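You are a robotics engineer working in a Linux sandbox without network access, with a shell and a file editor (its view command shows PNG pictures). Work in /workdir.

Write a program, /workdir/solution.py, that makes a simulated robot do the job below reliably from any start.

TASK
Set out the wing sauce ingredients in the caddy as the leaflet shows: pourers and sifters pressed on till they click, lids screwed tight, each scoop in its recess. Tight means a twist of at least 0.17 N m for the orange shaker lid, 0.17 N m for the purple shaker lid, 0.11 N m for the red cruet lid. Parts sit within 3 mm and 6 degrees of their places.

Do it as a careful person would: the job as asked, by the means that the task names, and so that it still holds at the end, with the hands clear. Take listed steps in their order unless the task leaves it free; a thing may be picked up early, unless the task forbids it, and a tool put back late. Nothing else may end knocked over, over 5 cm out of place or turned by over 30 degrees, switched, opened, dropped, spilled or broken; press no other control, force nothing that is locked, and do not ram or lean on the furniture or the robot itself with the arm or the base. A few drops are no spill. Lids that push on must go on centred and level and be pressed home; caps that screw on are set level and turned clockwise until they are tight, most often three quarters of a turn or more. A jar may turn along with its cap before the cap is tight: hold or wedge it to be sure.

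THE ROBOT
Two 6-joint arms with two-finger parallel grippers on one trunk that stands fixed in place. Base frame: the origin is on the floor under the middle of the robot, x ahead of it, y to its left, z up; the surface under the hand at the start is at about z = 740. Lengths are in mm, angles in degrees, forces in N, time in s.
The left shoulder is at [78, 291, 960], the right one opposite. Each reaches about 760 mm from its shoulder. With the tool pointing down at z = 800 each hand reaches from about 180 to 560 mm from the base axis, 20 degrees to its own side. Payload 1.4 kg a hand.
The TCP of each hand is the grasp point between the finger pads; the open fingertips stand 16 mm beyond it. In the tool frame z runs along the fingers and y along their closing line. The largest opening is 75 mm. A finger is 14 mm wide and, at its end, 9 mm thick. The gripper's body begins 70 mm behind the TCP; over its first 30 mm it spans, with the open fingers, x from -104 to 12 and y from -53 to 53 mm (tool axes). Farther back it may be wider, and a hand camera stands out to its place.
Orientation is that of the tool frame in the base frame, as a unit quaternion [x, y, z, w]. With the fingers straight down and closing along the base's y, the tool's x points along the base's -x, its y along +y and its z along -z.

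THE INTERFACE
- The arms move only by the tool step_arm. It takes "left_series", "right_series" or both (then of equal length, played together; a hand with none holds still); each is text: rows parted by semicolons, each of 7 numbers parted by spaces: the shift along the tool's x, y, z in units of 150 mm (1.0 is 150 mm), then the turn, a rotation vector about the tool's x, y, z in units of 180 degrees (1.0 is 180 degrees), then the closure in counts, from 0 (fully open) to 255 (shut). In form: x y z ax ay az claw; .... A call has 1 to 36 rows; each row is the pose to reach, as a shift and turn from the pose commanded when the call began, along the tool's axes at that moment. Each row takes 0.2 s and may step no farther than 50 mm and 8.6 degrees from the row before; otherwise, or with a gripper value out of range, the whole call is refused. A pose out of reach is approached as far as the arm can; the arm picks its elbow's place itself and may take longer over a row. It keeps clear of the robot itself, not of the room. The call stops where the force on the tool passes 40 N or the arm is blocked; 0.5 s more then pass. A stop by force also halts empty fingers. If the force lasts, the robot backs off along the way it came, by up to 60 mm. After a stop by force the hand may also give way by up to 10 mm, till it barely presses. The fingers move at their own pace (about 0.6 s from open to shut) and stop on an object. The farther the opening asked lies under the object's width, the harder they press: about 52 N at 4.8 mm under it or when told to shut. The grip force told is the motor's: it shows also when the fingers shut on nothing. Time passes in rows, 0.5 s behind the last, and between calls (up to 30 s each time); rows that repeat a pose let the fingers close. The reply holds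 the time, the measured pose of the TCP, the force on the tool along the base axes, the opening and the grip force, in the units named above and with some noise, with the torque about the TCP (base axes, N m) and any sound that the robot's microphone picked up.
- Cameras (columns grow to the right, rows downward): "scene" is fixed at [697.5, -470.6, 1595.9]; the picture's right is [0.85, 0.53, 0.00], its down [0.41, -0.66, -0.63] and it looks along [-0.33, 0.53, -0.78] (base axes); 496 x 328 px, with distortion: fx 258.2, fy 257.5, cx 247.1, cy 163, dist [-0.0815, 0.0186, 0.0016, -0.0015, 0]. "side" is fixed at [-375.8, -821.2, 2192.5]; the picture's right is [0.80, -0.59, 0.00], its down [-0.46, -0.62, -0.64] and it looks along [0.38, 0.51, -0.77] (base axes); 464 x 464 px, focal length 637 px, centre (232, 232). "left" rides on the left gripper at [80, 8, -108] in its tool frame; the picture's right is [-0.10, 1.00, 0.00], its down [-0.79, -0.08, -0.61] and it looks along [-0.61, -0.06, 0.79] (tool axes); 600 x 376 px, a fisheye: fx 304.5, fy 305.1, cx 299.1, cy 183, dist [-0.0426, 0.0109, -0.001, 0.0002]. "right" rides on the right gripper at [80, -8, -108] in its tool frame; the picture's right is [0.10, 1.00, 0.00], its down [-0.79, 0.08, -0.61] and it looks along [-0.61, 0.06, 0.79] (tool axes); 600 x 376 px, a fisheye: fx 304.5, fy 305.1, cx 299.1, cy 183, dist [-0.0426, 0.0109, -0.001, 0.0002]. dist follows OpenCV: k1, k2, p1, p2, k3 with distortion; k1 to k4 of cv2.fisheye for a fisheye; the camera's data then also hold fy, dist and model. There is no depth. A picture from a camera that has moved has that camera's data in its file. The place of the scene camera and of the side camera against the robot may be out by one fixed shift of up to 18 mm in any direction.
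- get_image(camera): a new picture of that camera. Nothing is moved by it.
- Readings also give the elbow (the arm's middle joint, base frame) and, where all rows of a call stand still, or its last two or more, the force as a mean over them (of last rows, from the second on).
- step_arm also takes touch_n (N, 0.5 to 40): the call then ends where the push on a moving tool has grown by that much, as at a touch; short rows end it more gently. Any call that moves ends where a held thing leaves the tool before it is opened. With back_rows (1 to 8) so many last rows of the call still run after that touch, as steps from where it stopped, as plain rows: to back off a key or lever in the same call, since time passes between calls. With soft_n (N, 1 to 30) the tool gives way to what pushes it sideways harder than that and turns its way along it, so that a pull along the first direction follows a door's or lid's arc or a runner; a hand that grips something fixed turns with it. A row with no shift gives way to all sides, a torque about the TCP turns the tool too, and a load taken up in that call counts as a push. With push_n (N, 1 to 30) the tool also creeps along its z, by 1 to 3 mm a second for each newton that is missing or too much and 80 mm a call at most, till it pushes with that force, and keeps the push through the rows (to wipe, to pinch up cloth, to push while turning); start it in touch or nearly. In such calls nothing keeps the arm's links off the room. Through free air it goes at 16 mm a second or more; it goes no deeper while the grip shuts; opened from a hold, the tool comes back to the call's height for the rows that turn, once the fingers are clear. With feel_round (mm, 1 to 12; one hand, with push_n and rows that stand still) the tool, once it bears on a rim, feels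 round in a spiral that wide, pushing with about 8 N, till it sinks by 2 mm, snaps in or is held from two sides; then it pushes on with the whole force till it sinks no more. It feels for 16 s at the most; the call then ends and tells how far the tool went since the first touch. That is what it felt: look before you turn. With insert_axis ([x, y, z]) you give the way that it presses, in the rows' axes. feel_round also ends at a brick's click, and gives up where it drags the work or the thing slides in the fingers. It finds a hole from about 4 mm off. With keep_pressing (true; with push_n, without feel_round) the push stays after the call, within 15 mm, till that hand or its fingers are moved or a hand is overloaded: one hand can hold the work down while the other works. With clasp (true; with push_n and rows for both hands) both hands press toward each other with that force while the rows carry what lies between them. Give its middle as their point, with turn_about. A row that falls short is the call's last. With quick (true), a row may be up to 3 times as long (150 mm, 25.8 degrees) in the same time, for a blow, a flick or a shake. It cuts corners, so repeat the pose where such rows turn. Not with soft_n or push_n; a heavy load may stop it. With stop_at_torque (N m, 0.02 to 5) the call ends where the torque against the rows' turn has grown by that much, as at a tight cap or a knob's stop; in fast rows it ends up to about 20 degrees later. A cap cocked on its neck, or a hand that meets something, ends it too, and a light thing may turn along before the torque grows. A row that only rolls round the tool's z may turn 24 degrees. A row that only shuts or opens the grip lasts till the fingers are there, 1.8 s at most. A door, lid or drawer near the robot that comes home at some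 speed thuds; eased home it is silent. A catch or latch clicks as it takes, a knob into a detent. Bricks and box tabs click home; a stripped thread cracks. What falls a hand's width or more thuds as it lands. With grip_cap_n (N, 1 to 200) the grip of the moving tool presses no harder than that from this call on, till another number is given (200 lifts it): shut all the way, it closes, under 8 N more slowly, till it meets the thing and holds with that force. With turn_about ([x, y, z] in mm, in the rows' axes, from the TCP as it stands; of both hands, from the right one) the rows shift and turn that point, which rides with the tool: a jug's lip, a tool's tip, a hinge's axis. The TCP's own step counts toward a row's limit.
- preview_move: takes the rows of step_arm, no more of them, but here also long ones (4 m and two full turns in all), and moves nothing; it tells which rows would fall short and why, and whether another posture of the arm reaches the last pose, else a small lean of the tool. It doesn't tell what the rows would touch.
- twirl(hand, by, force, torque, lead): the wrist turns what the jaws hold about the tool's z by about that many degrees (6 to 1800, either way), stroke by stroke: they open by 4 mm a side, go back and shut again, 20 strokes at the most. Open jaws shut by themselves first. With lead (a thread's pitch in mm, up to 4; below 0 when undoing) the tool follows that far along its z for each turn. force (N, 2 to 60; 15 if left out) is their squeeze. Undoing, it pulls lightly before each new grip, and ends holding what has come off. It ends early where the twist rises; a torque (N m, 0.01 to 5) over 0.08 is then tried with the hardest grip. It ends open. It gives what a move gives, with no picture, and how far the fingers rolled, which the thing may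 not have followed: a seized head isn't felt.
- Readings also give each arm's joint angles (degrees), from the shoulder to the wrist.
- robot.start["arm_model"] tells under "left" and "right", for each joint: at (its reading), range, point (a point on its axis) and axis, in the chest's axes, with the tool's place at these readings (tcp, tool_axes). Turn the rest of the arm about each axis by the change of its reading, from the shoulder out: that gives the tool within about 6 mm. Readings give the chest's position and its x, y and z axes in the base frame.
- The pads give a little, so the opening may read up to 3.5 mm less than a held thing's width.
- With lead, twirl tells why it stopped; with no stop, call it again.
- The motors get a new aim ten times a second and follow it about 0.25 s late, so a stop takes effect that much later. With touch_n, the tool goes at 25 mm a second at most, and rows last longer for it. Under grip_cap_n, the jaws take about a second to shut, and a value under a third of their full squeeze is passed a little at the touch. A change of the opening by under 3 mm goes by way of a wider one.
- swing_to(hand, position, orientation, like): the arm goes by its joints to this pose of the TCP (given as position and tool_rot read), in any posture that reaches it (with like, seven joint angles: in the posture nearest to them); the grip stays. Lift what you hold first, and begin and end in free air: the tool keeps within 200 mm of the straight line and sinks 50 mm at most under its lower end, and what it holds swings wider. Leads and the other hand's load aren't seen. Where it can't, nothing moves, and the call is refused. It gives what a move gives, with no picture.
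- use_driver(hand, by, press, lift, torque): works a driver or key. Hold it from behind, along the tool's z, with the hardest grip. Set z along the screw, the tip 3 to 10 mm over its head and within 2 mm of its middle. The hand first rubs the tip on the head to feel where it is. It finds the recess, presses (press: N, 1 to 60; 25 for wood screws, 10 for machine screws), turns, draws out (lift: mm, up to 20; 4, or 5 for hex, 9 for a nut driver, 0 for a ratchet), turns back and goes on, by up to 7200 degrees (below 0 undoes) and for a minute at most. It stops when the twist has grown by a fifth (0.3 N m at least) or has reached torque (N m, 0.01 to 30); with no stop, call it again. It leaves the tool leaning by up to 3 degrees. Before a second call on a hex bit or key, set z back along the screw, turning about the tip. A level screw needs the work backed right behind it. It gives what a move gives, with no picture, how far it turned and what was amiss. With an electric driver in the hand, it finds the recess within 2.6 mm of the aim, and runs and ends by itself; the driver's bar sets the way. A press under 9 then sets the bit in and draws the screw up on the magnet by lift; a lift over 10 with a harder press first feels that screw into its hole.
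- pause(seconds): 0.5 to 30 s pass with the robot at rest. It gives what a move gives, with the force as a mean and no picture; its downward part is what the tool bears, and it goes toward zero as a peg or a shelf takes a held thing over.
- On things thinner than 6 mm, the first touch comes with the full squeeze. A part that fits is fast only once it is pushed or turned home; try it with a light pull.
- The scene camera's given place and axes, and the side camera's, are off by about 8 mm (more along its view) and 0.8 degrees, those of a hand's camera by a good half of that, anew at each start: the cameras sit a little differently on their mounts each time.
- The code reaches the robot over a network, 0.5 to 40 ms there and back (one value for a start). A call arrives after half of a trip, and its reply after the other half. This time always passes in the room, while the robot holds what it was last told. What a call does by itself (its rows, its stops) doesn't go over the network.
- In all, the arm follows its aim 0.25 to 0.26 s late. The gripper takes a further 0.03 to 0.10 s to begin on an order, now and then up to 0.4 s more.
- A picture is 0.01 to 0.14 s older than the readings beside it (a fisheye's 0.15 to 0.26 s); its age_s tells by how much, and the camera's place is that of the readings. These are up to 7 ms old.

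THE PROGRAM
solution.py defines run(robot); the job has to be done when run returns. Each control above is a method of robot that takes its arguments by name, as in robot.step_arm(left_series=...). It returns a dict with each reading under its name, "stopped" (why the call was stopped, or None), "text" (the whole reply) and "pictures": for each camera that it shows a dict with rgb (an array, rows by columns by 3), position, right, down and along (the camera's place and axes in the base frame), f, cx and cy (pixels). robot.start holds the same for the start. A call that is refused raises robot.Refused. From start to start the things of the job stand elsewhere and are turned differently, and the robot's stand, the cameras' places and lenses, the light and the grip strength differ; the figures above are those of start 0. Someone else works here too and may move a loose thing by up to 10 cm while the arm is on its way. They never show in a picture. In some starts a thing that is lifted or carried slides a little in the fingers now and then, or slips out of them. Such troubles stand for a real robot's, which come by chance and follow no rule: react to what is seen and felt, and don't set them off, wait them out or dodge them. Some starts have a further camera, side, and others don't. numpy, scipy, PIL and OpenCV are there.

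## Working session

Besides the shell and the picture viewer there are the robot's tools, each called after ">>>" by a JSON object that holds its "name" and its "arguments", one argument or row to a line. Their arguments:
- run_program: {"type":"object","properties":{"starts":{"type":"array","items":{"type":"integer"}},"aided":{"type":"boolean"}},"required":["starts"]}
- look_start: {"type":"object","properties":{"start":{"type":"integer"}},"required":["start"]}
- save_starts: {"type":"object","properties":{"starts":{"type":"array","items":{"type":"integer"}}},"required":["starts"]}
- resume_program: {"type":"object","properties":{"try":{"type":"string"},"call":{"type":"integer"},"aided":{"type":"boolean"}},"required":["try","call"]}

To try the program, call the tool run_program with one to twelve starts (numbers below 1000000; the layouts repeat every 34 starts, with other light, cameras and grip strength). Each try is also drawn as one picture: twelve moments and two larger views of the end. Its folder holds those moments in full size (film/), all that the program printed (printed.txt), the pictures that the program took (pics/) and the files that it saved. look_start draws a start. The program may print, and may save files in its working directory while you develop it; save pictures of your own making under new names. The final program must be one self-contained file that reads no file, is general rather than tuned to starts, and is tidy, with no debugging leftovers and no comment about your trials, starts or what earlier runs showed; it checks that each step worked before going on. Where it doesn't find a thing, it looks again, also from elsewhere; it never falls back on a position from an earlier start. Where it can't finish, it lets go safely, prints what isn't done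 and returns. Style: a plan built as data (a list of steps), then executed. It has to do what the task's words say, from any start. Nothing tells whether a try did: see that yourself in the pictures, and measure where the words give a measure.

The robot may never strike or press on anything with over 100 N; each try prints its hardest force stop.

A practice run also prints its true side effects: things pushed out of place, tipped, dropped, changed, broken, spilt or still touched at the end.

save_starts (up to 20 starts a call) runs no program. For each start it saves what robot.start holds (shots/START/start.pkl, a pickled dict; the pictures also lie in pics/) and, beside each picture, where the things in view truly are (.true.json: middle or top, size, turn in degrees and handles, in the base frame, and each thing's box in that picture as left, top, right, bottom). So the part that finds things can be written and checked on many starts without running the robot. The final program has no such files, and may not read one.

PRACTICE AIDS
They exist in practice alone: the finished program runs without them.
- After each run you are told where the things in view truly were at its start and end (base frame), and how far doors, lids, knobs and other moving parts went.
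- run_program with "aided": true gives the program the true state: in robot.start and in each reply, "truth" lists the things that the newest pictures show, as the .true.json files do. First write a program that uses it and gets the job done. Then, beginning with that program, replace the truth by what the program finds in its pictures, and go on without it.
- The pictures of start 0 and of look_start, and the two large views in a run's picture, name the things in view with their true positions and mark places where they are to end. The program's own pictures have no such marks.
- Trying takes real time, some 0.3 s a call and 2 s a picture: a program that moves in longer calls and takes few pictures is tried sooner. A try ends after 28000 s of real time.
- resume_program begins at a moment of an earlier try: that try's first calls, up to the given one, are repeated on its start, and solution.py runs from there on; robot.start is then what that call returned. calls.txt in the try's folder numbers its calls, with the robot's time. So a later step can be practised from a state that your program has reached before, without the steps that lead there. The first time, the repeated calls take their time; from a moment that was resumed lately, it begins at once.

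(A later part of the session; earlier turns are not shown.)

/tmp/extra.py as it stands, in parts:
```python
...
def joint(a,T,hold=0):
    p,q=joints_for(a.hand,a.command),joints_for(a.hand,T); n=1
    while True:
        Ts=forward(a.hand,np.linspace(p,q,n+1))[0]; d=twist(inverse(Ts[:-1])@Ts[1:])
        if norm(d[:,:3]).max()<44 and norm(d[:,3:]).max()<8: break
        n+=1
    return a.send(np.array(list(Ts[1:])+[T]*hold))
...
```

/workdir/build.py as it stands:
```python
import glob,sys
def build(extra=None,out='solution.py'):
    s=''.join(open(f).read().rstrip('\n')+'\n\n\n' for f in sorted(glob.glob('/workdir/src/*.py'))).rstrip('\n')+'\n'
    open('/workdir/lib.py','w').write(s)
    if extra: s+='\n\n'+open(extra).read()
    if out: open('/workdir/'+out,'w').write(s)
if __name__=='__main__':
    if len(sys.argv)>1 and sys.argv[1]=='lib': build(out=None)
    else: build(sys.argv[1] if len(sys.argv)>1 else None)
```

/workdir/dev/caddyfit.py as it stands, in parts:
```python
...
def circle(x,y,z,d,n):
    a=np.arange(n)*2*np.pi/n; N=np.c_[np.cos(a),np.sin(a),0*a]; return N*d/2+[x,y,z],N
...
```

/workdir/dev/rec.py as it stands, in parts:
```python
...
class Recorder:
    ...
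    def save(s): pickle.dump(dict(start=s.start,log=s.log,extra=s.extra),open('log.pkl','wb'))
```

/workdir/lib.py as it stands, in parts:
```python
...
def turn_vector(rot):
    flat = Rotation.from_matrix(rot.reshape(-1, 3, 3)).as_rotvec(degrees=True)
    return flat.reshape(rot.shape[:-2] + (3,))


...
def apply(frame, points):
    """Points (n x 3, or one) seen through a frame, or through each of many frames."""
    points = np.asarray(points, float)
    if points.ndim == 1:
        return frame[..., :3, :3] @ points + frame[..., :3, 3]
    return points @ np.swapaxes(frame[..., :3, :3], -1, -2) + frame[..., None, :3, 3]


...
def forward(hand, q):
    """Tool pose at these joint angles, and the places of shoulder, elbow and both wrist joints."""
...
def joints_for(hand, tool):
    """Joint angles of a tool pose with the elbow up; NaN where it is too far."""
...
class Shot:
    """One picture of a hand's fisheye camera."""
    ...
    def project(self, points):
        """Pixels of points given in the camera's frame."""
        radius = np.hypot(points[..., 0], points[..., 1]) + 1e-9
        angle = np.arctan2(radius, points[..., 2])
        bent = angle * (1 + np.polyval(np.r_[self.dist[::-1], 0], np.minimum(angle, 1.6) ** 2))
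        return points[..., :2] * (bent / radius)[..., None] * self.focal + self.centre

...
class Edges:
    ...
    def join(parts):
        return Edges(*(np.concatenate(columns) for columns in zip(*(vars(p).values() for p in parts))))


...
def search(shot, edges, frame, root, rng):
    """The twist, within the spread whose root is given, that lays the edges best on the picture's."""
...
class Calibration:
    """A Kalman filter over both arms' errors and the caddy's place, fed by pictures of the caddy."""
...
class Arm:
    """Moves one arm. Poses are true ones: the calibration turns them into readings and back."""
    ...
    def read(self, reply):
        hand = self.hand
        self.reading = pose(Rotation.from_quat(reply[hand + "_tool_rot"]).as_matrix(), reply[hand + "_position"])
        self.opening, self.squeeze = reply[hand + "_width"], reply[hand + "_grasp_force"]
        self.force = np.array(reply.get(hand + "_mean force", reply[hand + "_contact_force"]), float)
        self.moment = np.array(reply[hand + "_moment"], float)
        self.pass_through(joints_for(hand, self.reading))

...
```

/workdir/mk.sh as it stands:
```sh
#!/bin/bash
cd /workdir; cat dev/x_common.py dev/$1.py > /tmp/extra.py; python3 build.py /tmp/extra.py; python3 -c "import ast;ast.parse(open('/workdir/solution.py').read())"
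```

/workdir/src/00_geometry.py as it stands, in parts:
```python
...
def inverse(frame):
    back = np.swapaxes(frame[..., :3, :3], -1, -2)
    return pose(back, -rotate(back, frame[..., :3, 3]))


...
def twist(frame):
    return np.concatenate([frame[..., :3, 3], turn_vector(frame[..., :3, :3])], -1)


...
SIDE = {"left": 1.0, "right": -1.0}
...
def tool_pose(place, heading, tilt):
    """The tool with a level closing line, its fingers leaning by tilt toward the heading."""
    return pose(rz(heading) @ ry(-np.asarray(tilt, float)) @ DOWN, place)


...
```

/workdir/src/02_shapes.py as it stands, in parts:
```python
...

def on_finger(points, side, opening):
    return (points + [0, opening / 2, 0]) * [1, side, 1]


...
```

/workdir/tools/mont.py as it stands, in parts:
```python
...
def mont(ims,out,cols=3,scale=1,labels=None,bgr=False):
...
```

```bash
cd /workdir && head -66 runs/009_start0/printed.txt | grep -v pred | cut -c1-150; cat > dev/t2.py <<'E'
import sys,pickle,time; sys.path[:0]=['/workdir','/workdir/tools']
from lib import *; from mont import mont
np.set_printoptions(precision=2,suppress=True,linewidth=170)
L=pickle.load(open('runs/009_start0/log.pkl','rb'))
X=[];Y=[]
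for e in L['extra']:
    if e[0]=='press':
        _,h,C,R,F,M=e; q=joints_for(h,R); dq=joints_for(h,C)-q
        T=forward(h,q+np.vstack([np.zeros(6),1e-3*np.eye(6)]))[0]; J=np.c_[(T[1:,:3,3]-T[0,:3,3])/1000,np.radians(turn_vector(T[1:,:3,:3]@T[0,:3,:3].T))]/np.radians(1e-3)
        X.append(dq); Y.append(-J@np.r_[F,M])
X,Y=np.array(X),np.array(Y)
for j in range(6): p=np.polyfit(np.radians(X[:,j]),Y[:,j],1); print(j,p,np.std(Y[:,j]-np.polyval(p,np.radians(X[:,j]))))
print(np.c_[X,Y][8:16]);print(np.c_[X,Y][24:32])
ims=[]
for e in L['extra']:
    if e[0]=='gripper':
        _,rgb,f,c,d,V,q,w=e; S=Shot.__new__(Shot); S.focal,S.centre,S.dist=f,c,d
        u=S.project(apply(V,[-20,0,-110])).astype(int); x0=max(u[0]-150,0); y0=max(u[1]-110,0); k=2
        im=cv2.resize((255*(rgb[y0:y0+240,x0:x0+300]/255)**0.5).astype(np.uint8),None,fx=k,fy=k,interpolation=cv2.INTER_CUBIC)
        for p in ([0,0,0],[80,-8,-108],[-44,0,-166],[-104,53,-70],[-104,-53,-70],[12,53,-70],[12,-53,-70]):
            v=(S.project(apply(V,p))-[x0,y0]+.5)*k; cv2.circle(im,tuple(v.astype(int)),3,(255,0,0),-1)
        ims.append(im[::-1,::-1])
mont(ims,'view/a.png',3)
E
python3 dev/t2.py
```

```text
left 1 0.9409467836243016
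left 2 0.8947292718009644
left 3 0.8690363051316046
mount [ 0.2   1.36 -1.22 -0.03 -0.1  -0.02]
right 1 0.8904872845258753
right 2 0.8351677666016594
right 3 0.834331891264936
mount [ 1.75  4.96 -3.19 -0.23 -0.22  0.06]
caddy [370.75 162.3  -91.18]
{'name': 'bamboo caddy', 'centre': [380.0, 159.0, 757.0], 'size': [324.0, 220.0, 34.0], 'yaw': -91.0, 'tilt': 0, 'foot_top_z': [740.0, 774.0]}
unreach
right 25 0 8 [ 0.2   0.37  0.04 -0.05  0.29  0.06] [ 0.02 -0.23  0.37] [-0.02  0.01 -0.02] [ 7.63 13.62] 
right 25 0 14 [ 0.22  0.6  -0.03 -0.06  0.34  0.07] [ 0.   -0.02  1.88] [-0.05  0.04 -0.02] [3.22 9.25] 
right 25 0 18 [ 0.01  1.11 -0.16 -0.29  0.04 -0.07] [-0.56 -1.27  4.64] [-0.06  0.01  0.01] [2.62 8.67] 
right 25 0 22 [ 0.11  1.59  0.01 -0.88  0.18 -0.01] [-1.31 -2.32  4.09] [-0.05  0.04 -0.02] [2.8  8.87] 
right 25 0 28 [ 0.01  2.12  0.51 -1.96  0.04 -0.07] [-1.95 -3.1   6.16] [-0.01  0.   -0.02] [2.57 8.62] 
   later [ 0.01  2.12  0.51 -1.96  0.04 -0.07] [-1.52 -2.89  6.11]
right 25 0 34 [ 0.01  2.79  0.72 -2.84  0.04 -0.08] [-2.54 -3.83  8.95] [-0.07  0.03 -0.01] [2.28 8.33] 
right 25 0 22 [ 0.02  1.46  0.23 -0.93 -0.01 -0.06] [-0.43 -1.53  3.74] [-0.06  0.04  0.01] [2.9  8.97] 
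right 25 0 10 [ 0.08  0.27 -0.34  0.74  0.08 -0.01] [0.18 0.51 0.03] [ 0.03 -0.01 -0.03] [3.81 9.86] 
right 0 70 8 [ 0.16 -0.31  1.41 -0.88  0.22 -0.01] [0.11 0.1  0.22] [ 0.    0.03 -0.02] [9.04 9.11] 
right 0 70 14 [ 0.18  0.02  0.9  -0.93  0.21 -0.09] [-0.57 -1.26  1.31] [ 0.03  0.02 -0.01] [3.81 3.86] 
right 0 70 18 [ 0.07  0.7   0.45 -0.92  0.11 -0.09] [-0.31 -0.48  2.91] [ 0.    0.01 -0.01] [3.7  3.75] 
right 0 70 22 [ 0.12  1.02  0.66 -1.46  0.11 -0.05] [-1.07 -1.52  3.2 ] [-0.03 -0.04 -0.01] [3.41 3.46] 
right 0 70 28 [ 0.04  1.49  0.97 -2.23 -0.01 -0.13] [-1.99 -2.39  4.67] [ 0.    0.02 -0.02] [2.92 2.95] 
   later [ 0.05  1.46  1.   -2.24 -0.01 -0.12] [-1.19 -1.99  4.34]
right 0 70 34 [ 0.1   2.16  0.97 -2.78 -0.01 -0.16] [-1.03 -0.02  7.25] [0.   0.03 0.01] [2.61 2.65] 
right 0 70 22 [ 0.1   1.27  0.1  -1.03 -0.   -0.06] [0.44 0.4  2.98] [ 0.02  0.04 -0.01] [3.36 3.39] 
right 0 70 10 [ 0.04  0.42 -0.83  0.53 -0.13 -0.12] [ 0.36  0.15 -0.34] [ 0.   -0.02 -0.05] [4.13 4.11] 
left 0 0 8 [-0.1   0.28 -0.11  0.01  0.11 -0.3 ] [-0.45  0.46  0.39] [-0.03 -0.02  0.04] [7.15 7.2 ] 
left 0 0 14 [-0.04  0.55  0.12 -0.5   0.11 -0.23] [-0.59  0.15  2.91] [ 0.   -0.05  0.03] [3.55 3.59] 
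left 0 0 18 [-0.01  0.98  0.44 -1.35  0.15 -0.21] [-1.1   0.17  4.31] [-0.01 -0.02 -0.03] [3.32 3.34] 
left 0 0 22 [-0.06  1.56  0.6  -1.98  0.11 -0.15] [-0.62  0.19  7.3 ] [-0.01 -0.04 -0.01] [3.19 3.24] 
left 0 0 28 [-0.12  2.33  0.89 -3.04  0.11 -0.21] [-0.67  0.53 12.88] [-0.04 -0.06  0.01] [2.72 2.77] 
   later [-0.08  2.29  0.94 -2.8   0.16 -0.17] [-0.29  0.43 11.32]
left 0 0 34 [-0.11  3.13  1.1  -3.8   0.15 -0.21] [-1.3   1.   13.58] [-0.05 -0.08  0.02] [1.96 2.08] 
left 0 0 22 [-0.02  1.45  0.75 -1.78  0.16 -0.11] [-0.56  0.66  7.22] [-0.01 -0.03  0.03] [2.74 2.83] 
left 0 0 10 [-0.16 -0.21  0.43 -0.04  0.11 -0.25] [0.07 0.   0.07] [-0.02  0.   -0.01] [4.   4.04] 
left 25 0 8 [-0.08  0.37  0.33 -0.52 -0.08 -0.06] [0.06 0.04 0.32] [0.02 0.01 0.  ] [ 7.4  13.37] 
left 25 0 14 [-0.11  0.79  0.48 -1.08 -0.09 -0.08] [-1.52  0.75  5.28] [0.05 0.02 0.02] [3.51 9.48] 
left 25 0 18 [-0.13  1.58  0.65 -2.04 -0.1  -0.1 ] [-2.53  1.87  8.35] [ 0.04  0.08 -0.01] [3.22 9.18] 
left 25 0 22 [-0.05  2.3   0.66 -2.66 -0.12 -0.13] [-4.38  2.83 14.82] [ 0.11  0.12 -0.02] [2.3  8.29] 
left 25 0 28 [-0.03  3.51  0.86 -4.04  0.02 -0.03] [-6.63  4.19 21.37] [0.14 0.14 0.01] [1.79 7.78] 
   later [-0.03  3.51  0.86 -4.04  0.02 -0.03] [-5.99  3.73 20.69]
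left 25 0 34 [-0.02  4.74  1.01 -5.45 -0.1  -0.1 ] [-9.45  6.01 28.47] [0.07 0.15 0.01] [1.2  7.19] 
left 25 0 22 [ 0.04  2.37  0.65 -2.69  0.03 -0.07] [-4.54  2.63 15.12] [0.14 0.1  0.05] [2.56 8.55] 
left 25 0 10 [ 0.06  0.11  0.09  0.14  0.04 -0.05] [-0.59 -0.13  1.27] [ 0.   -0.03 -0.02] [3.75 9.75] 
left 0 70 8 [-0.21  0.62 -0.17 -0.18 -0.04 -0.02] [0.18 0.09 0.43] [-0.01  0.06  0.  ] [8.48 8.52] 
left 0 70 14 [-0.14  0.68  0.09 -0.51 -0.04  0.05] [0.12 0.54 2.41] [ 0.   -0.01  0.  ] [3.7  3.73] 
left 0 70 18 [-0.19  1.24  0.26 -1.24 -0.04 -0.01] [-0.49  1.    4.98] [ 0.02 -0.03 -0.02] [3.29 3.33] 
left 0 70 22 [-0.06  1.81  0.42 -1.97 -0.04 -0.01] [-0.72  0.56  7.  ] [ 0.05 -0.04  0.  ] [2.9  2.93] 
left 0 70 28 [-0.08  2.68  0.61 -3.04  0.13  0.07] [-1.88  2.34 10.98] [ 0.08 -0.09  0.01] [2.41 2.41] 
   later [-0.04  2.61  0.71 -3.15  0.21  0.11] [-1.37  1.96 10.92]
left 0 70 34 [ 0.01  3.43  0.95 -4.29  0.45  0.2 ] [-1.65  3.07 15.77] [ 0.11 -0.08  0.03] [1.93 1.84] 
left 0 70 22 [ 0.07  1.61  0.6  -2.12  0.45  0.11] [-1.2   1.53  7.31] [ 0.03 -0.07  0.02] [2.83 2.74] 
left 0 70 10 [ 0.07 -0.07  0.03  0.13  0.45  0.11] [ 0.78 -0.18 -0.05] [ 0.    0.02 -0.02] [3.81 3.72] 
[ 30.35 -16.94 115.68  22.45  54.67 -19.3 ]
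[ 30.35 -16.94 115.68  22.45  54.67 -19.3 ]
0 [-7.78  0.02] 0.15530876560636192
1 [76.3  -0.05] 0.3828389799537518
2 [33.36  0.33] 0.41903138043919314
3 [ 9.67 -0.01] 0.1480632733605604
4 [4.15 0.02] 0.0763283686264805
5 [11.02  0.  ] 0.03969550844314785
[[ 0.16 -0.31  1.41 -0.88  0.22 -0.01  0.04  0.12  0.08  0.02  0.01 -0.01]
 [ 0.18  0.02  0.9  -0.93  0.21 -0.09  0.1   0.4  -0.05 -0.33 -0.03 -0.06]
 [ 0.07  0.7   0.45 -0.92  0.11 -0.09  0.    1.31  0.54 -0.17 -0.08 -0.03]
 [ 0.12  1.02  0.66 -1.46  0.11 -0.05 -0.05  1.21  0.25 -0.48 -0.12 -0.08]
 [ 0.04  1.49  0.97 -2.23 -0.01 -0.13 -0.21  1.71  0.27 -0.79 -0.03 -0.15]
 [ 0.1   2.16  0.97 -2.78 -0.01 -0.16 -0.45  3.42  1.59 -0.19 -0.07 -0.02]
 [ 0.1   1.27  0.1  -1.03 -0.   -0.06  0.09  1.55  0.87  0.11 -0.09  0.02]
 [ 0.04  0.42 -0.83  0.53 -0.13 -0.12  0.17 -0.1   0.01  0.08 -0.05 -0.03]]
[[-0.08  0.37  0.33 -0.52 -0.08 -0.06  0.02  0.08  0.07  0.01 -0.02  0.01]
 [-0.11  0.79  0.48 -1.08 -0.09 -0.08 -0.06  1.28  0.43 -0.06  0.02 -0.02]
 [-0.13  1.58  0.65 -2.04 -0.1  -0.1   0.02  1.92  0.45 -0.23  0.02 -0.  ]
 [-0.05  2.3   0.66 -2.66 -0.12 -0.13 -0.08  3.46  0.94 -0.32  0.06  0.01]
 [-0.03  3.51  0.86 -4.04  0.02 -0.03 -0.11  4.97  1.24 -0.49  0.08 -0.03]
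 [-0.02  4.74  1.01 -5.45 -0.1  -0.1  -0.14  6.57  1.4  -0.74  0.17 -0.07]
 [ 0.04  2.37  0.65 -2.69  0.03 -0.07 -0.09  3.55  1.   -0.3   0.04 -0.05]
 [ 0.06  0.11  0.09  0.14  0.04 -0.05 -0.17  0.34  0.14  0.02  0.07  0.01]]
```

View /workdir/view/a.png

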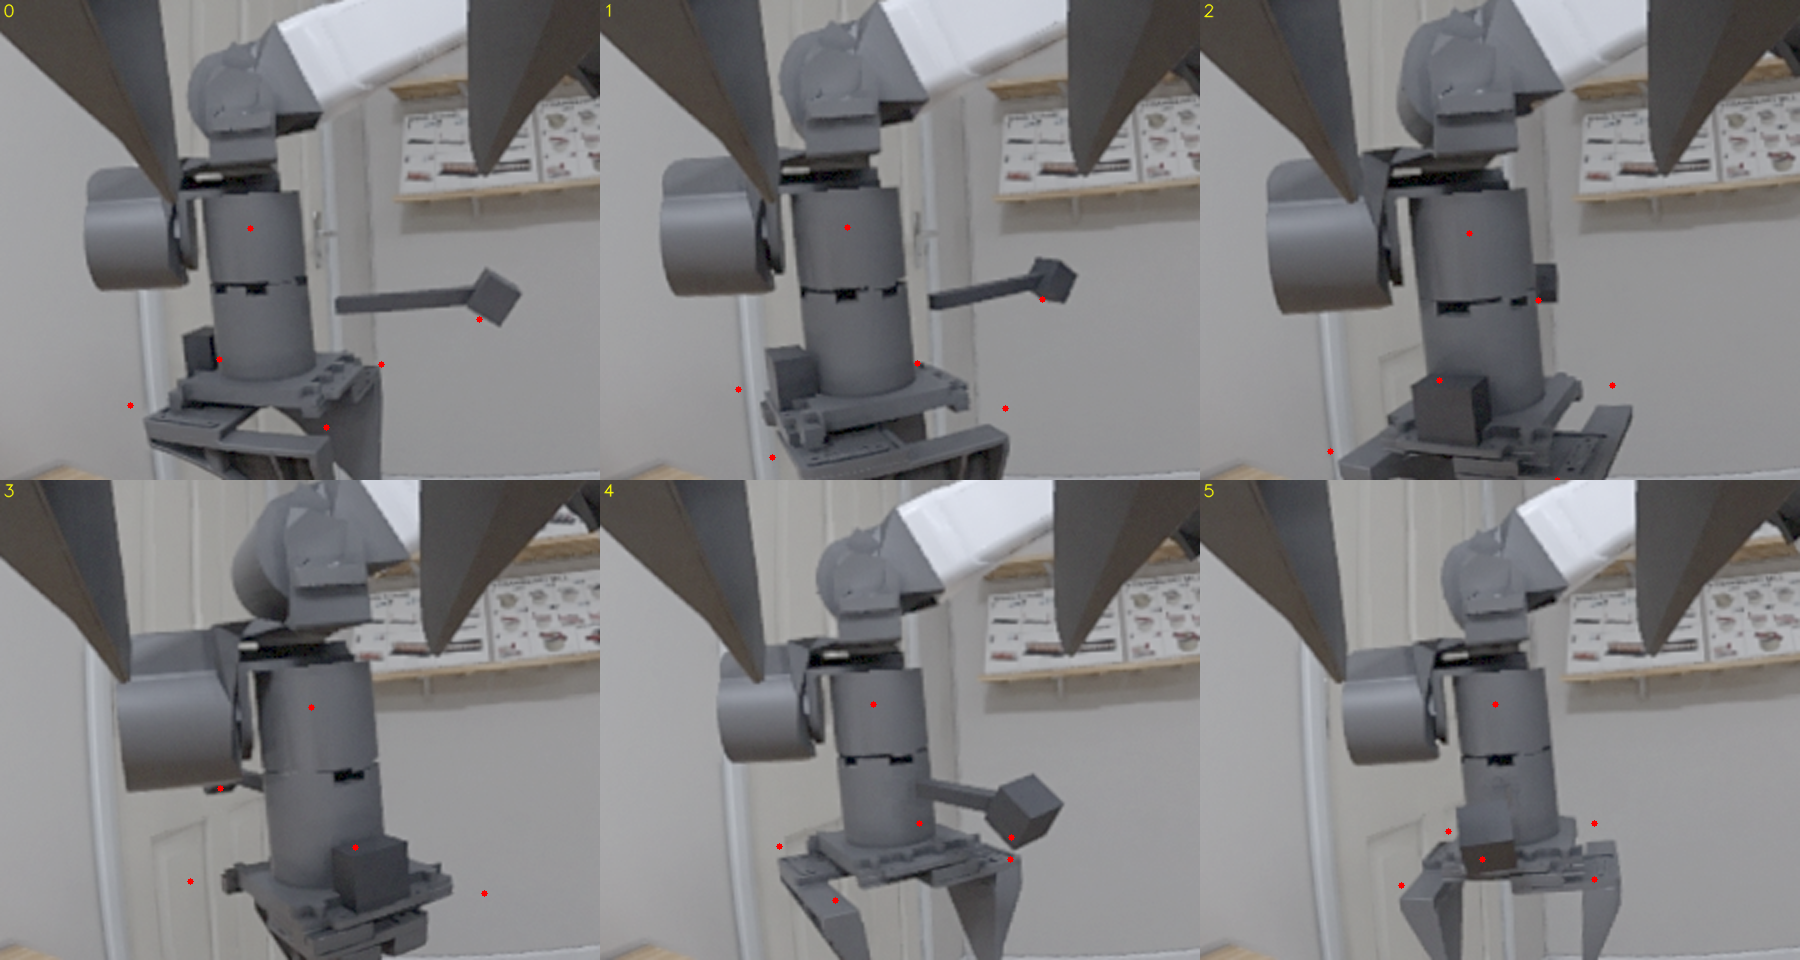

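```bash
cd /workdir
python3 - <<'E'
s=open('/workdir/src/02_shapes.py').read()
s=s.replace("""def on_finger(points, side, opening):
    return (points + [0, opening / 2, 0]) * [1, side, 1]""","""def on_finger(points, side, opening):
    return (points + [-0.5, opening / 2, -3.4]) * [1, side, 1]""")
open('/workdir/src/02_shapes.py','w').write(s)
E
cat > dev/x3.py <<'E'
def run(robot):
    robot=Recorder(robot); cal=Calibration(); arms={h:Arm(robot,h,cal) for h in SIDE}
    try:
        a=arms['right']; joint(arms['left'],tool_pose([150,620,1000],75,0)); joint(a,tool_pose([330,-250,950],0,0))
        import re
        for hd,tilt in((0,0),(0,30),(90,0)):
          print('heading',hd,'tilt',tilt)
          for z in range(750,1001,25):
            o=''
            for y in range(-500,101,50):
                rows=np.array([tool_pose([x,y,z],hd,tilt) for x in range(330,40,-10)])
                n=twist(inverse(a.command)@rows)/[150,150,150,180,180,180]
                r=robot.preview_move(right_series='; '.join(' '.join('%.5f'%v for v in q)+' 0' for q in n))
                t=r.get('right hand would fall short',''); m=re.search(r"row (\d+): ([^;]*)",t)
                o+=' %4s'%('-' if not m else str(340-10*int(m.group(1)))+('b' if 'body' in m.group(2) else 'o'))
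                if z==800 and y in(-300,0,-500) and hd==0 and tilt==0: robot.extra.append(r['text'])
            print(z,o)
        print(*robot.extra,sep='\n')
    finally: robot.save()
E
./mk.sh x3
```

```text
(no output)
```

>>> {"name": "run_program", "arguments": {
  "starts": [0]
}}

```text
start 0: the program ran to its end; ended at 9 s after 431 calls; force stops 0; side effects: none; picture: runs/010_start0/film.png
truly, at the start (base frame, mm): bamboo caddy middle [380.0, 159.0, 757.0], turned -91.0 degrees; soy cruet middle [434.0, 489.0, 805.0], turned -63.0 degrees; vinegar cruet middle [303.0, 439.0, 807.0], turned 92.0 degrees; ginger shaker middle [295.0, 616.0, 784.0], turned 0.0 degrees; garlic shaker middle [614.0, 501.0, 787.0], turned -62.0 degrees; maple cruet middle [528.0, 499.0, 808.0], turned 59.0 degrees; half tablespoon scoop middle [345.0, -57.0, 752.0], turned -99.0 degrees; half teaspoon scoop middle [402.0, -312.0, 748.0], turned -61.0 degrees; teaspoon scoop middle [264.0, -183.0, 752.0], turned -73.0 degrees; tablespoon scoop middle [220.0, -35.0, 750.0], turned -180.0 degrees; blue pourer middle [277.0, -313.0, 754.0], turned 118.0 degrees; beige pourer middle [528.0, -92.0, 758.0], turned 131.0 degrees; yellow sifter middle [528.0, -316.0, 745.0], turned -118.0 degrees; orange shaker lid middle [540.0, 106.0, 750.0], turned 82.0 degrees; white sifter middle [455.0, -72.0, 749.0], turned -90.0 degrees; purple shaker lid middle [620.0, -169.0, 750.0], turned -39.0 degrees
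truly, at the end (base frame, mm): bamboo caddy middle [380.0, 159.0, 757.0], turned -91.0 degrees; soy cruet middle [434.0, 489.0, 805.0], turned -63.0 degrees; vinegar cruet middle [303.0, 439.0, 807.0], turned 92.0 degrees; ginger shaker middle [295.0, 616.0, 784.0], turned 0.0 degrees; garlic shaker middle [614.0, 501.0, 787.0], turned -62.0 degrees; maple cruet middle [528.0, 499.0, 808.0], turned 59.0 degrees; half tablespoon scoop middle [345.0, -57.0, 752.0], turned -99.0 degrees; half teaspoon scoop middle [402.0, -312.0, 748.0], turned -61.0 degrees; teaspoon scoop middle [264.0, -183.0, 752.0], turned -73.0 degrees; tablespoon scoop middle [220.0, -35.0, 750.0], turned -180.0 degrees; blue pourer middle [277.0, -313.0, 754.0], turned 118.0 degrees; beige pourer middle [528.0, -92.0, 758.0], turned 131.0 degrees; yellow sifter middle [528.0, -316.0, 745.0], turned -118.0 degrees; orange shaker lid middle [540.0, 106.0, 750.0], turned 82.0 degrees; white sifter middle [455.0, -72.0, 749.0], turned -90.0 degrees; purple shaker lid middle [620.0, -169.0, 750.0], turned -39.0 degrees
210b 170b 170b 160b 160b 160b 160b 160b
875     - 160b 160b 180b 220b 200b 160b 160b 150b 160b 160b 160b 130b
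900     -    - 120b 150b 200b 180b 120b  70b    -    -  80b  60b 330o
925     -    - 120b 130b 180b 130b 120b    -    -    -  80b  60b 330o
950     -    - 110b 130b 150b 130b 110b    -    -    -  80b 330o 330o
975     -    - 100b 130b 120b 130b 100b    -    -    -  80b 330o 330o
1000     -    - 100o 130o 140o 130o 100o    -    -    - 330o 330o 330o
heading 0 tilt 30
750     - 220b 310b 310b 310b 310b 310b 310b 310b 310b 310b 310b 310b
775     - 220b 310b 310b 310b 310b 310b 310b 310b 310b 310b 310b 310b
800     - 200b 310b 310b 310b 310b 310b 310b 310b 310b 310b 310b 310b
825     - 180b 210b 240b 250b 240b 230b 180b 180b 180b 180b 180b 180b
850     - 170b 170b 220b 250b 240b 170b 170b 170b 170b 170b 170b 170b
875     - 150b 150b 240b 270b 260b 150b 150b 150b 150b 150b 150b 150b
900     -    - 150b 240b 270b 260b 150b  60b  60b  60b 130b 110b    -
925     -    - 140b 220b 260b 250b 140b    -  60b  60b 130b 110b    -
950     -    - 120b 130b 250b 220b 120b    -  60b  60b 130b 100b    -
975     -  50o 100o 120o 210b 120o 100o  50o  60b  60b 130b 110b    -
1000   50o  90o 120o 120o 100o 120o 120o  90o  60b  60b 130b 110b  90o
heading 90 tilt 0
750  330o 250o 220b 220b 220b 220b 220b 220b 220b 220b 220b 220b 220b
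775  330o 250o 220b 220b 220b 220b 220b 220b 220b 220b 220b 220b 220b
800  330o 250o 220b 220b 220b 220b 220b 220b 220b 220b 220b 220b 220b
825  330o 250o 220b 220b 220b 220b 220b 220b 210b 210b 210b 210b 210b
850  330o 250o 200b 200b 200b 200b 200b 200b 200b 200b 200b 200b 200b
875  330o 250o 200b 200b 200b 200b 200b 200b 200b 200b 200b 200b 330o
900  330o 250o 180b 190b 180b 170b 120b  70b    -    -    -    - 330o
925  330o 250o 180b 180b 180b 170b  90b    -    -    -    -    - 330o
950  330o 250o 170b 180b 170b 160b  60b    -    -    -    - 330o 330o
975  330o 250o 160o 160b 170b 150b    -    -    -    -    - 330o 330o
1000  330o 250o 180o 190o 180o 150o    -    -    -    - 330o 330o 330o
every row is in reach
right hand would fall short: row 13, 14, 15, 16, 17, 18, 19, 20, 21, 22, 23, 24, 25, 26, 27, 28, 29 (row 13: the arm would meet the robot's body; short by 8.0 mm and 0.0 degrees; no clear posture reaches the last pose from here)
right hand would fall short: row 18, 19, 20, 21, 22, 23, 24, 25, 26, 27, 28, 29 (row 18: the arm would meet the robot's body; short by 13.0 mm and 0.0 degrees; no clear posture reaches the last pose from here)
```

View /workdir/shots/0/pics/000_side.png

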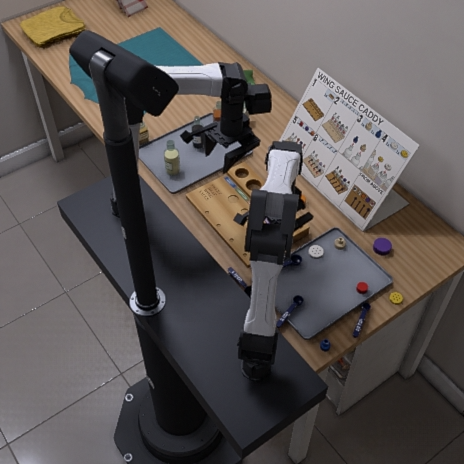

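```bash
cd /workdir && head -8 runs/010_start0/printed.txt
```

```text
heading 0 tilt 0
750     - 170b 250b 250b 250b 250b 250b 250b 250b 250b 250b 250b 250b
775     - 160b 170b 180b 200b 190b 170b 170b 170b 170b 170b 170b 170b
800     - 160b 160b 160b 210b 200b 160b 160b 160b 160b 160b 160b 160b
825     - 160b 160b 180b 220b 210b 170b 160b 160b 160b 160b 160b 160b
850     - 160b 160b 190b 220b 210b 170b 170b 160b 160b 160b 160b 160b
875     - 160b 160b 180b 220b 200b 160b 160b 150b 160b 160b 160b 130b
900     -    - 120b 150b 200b 180b 120b  70b    -    -  80b  60b 330o
```

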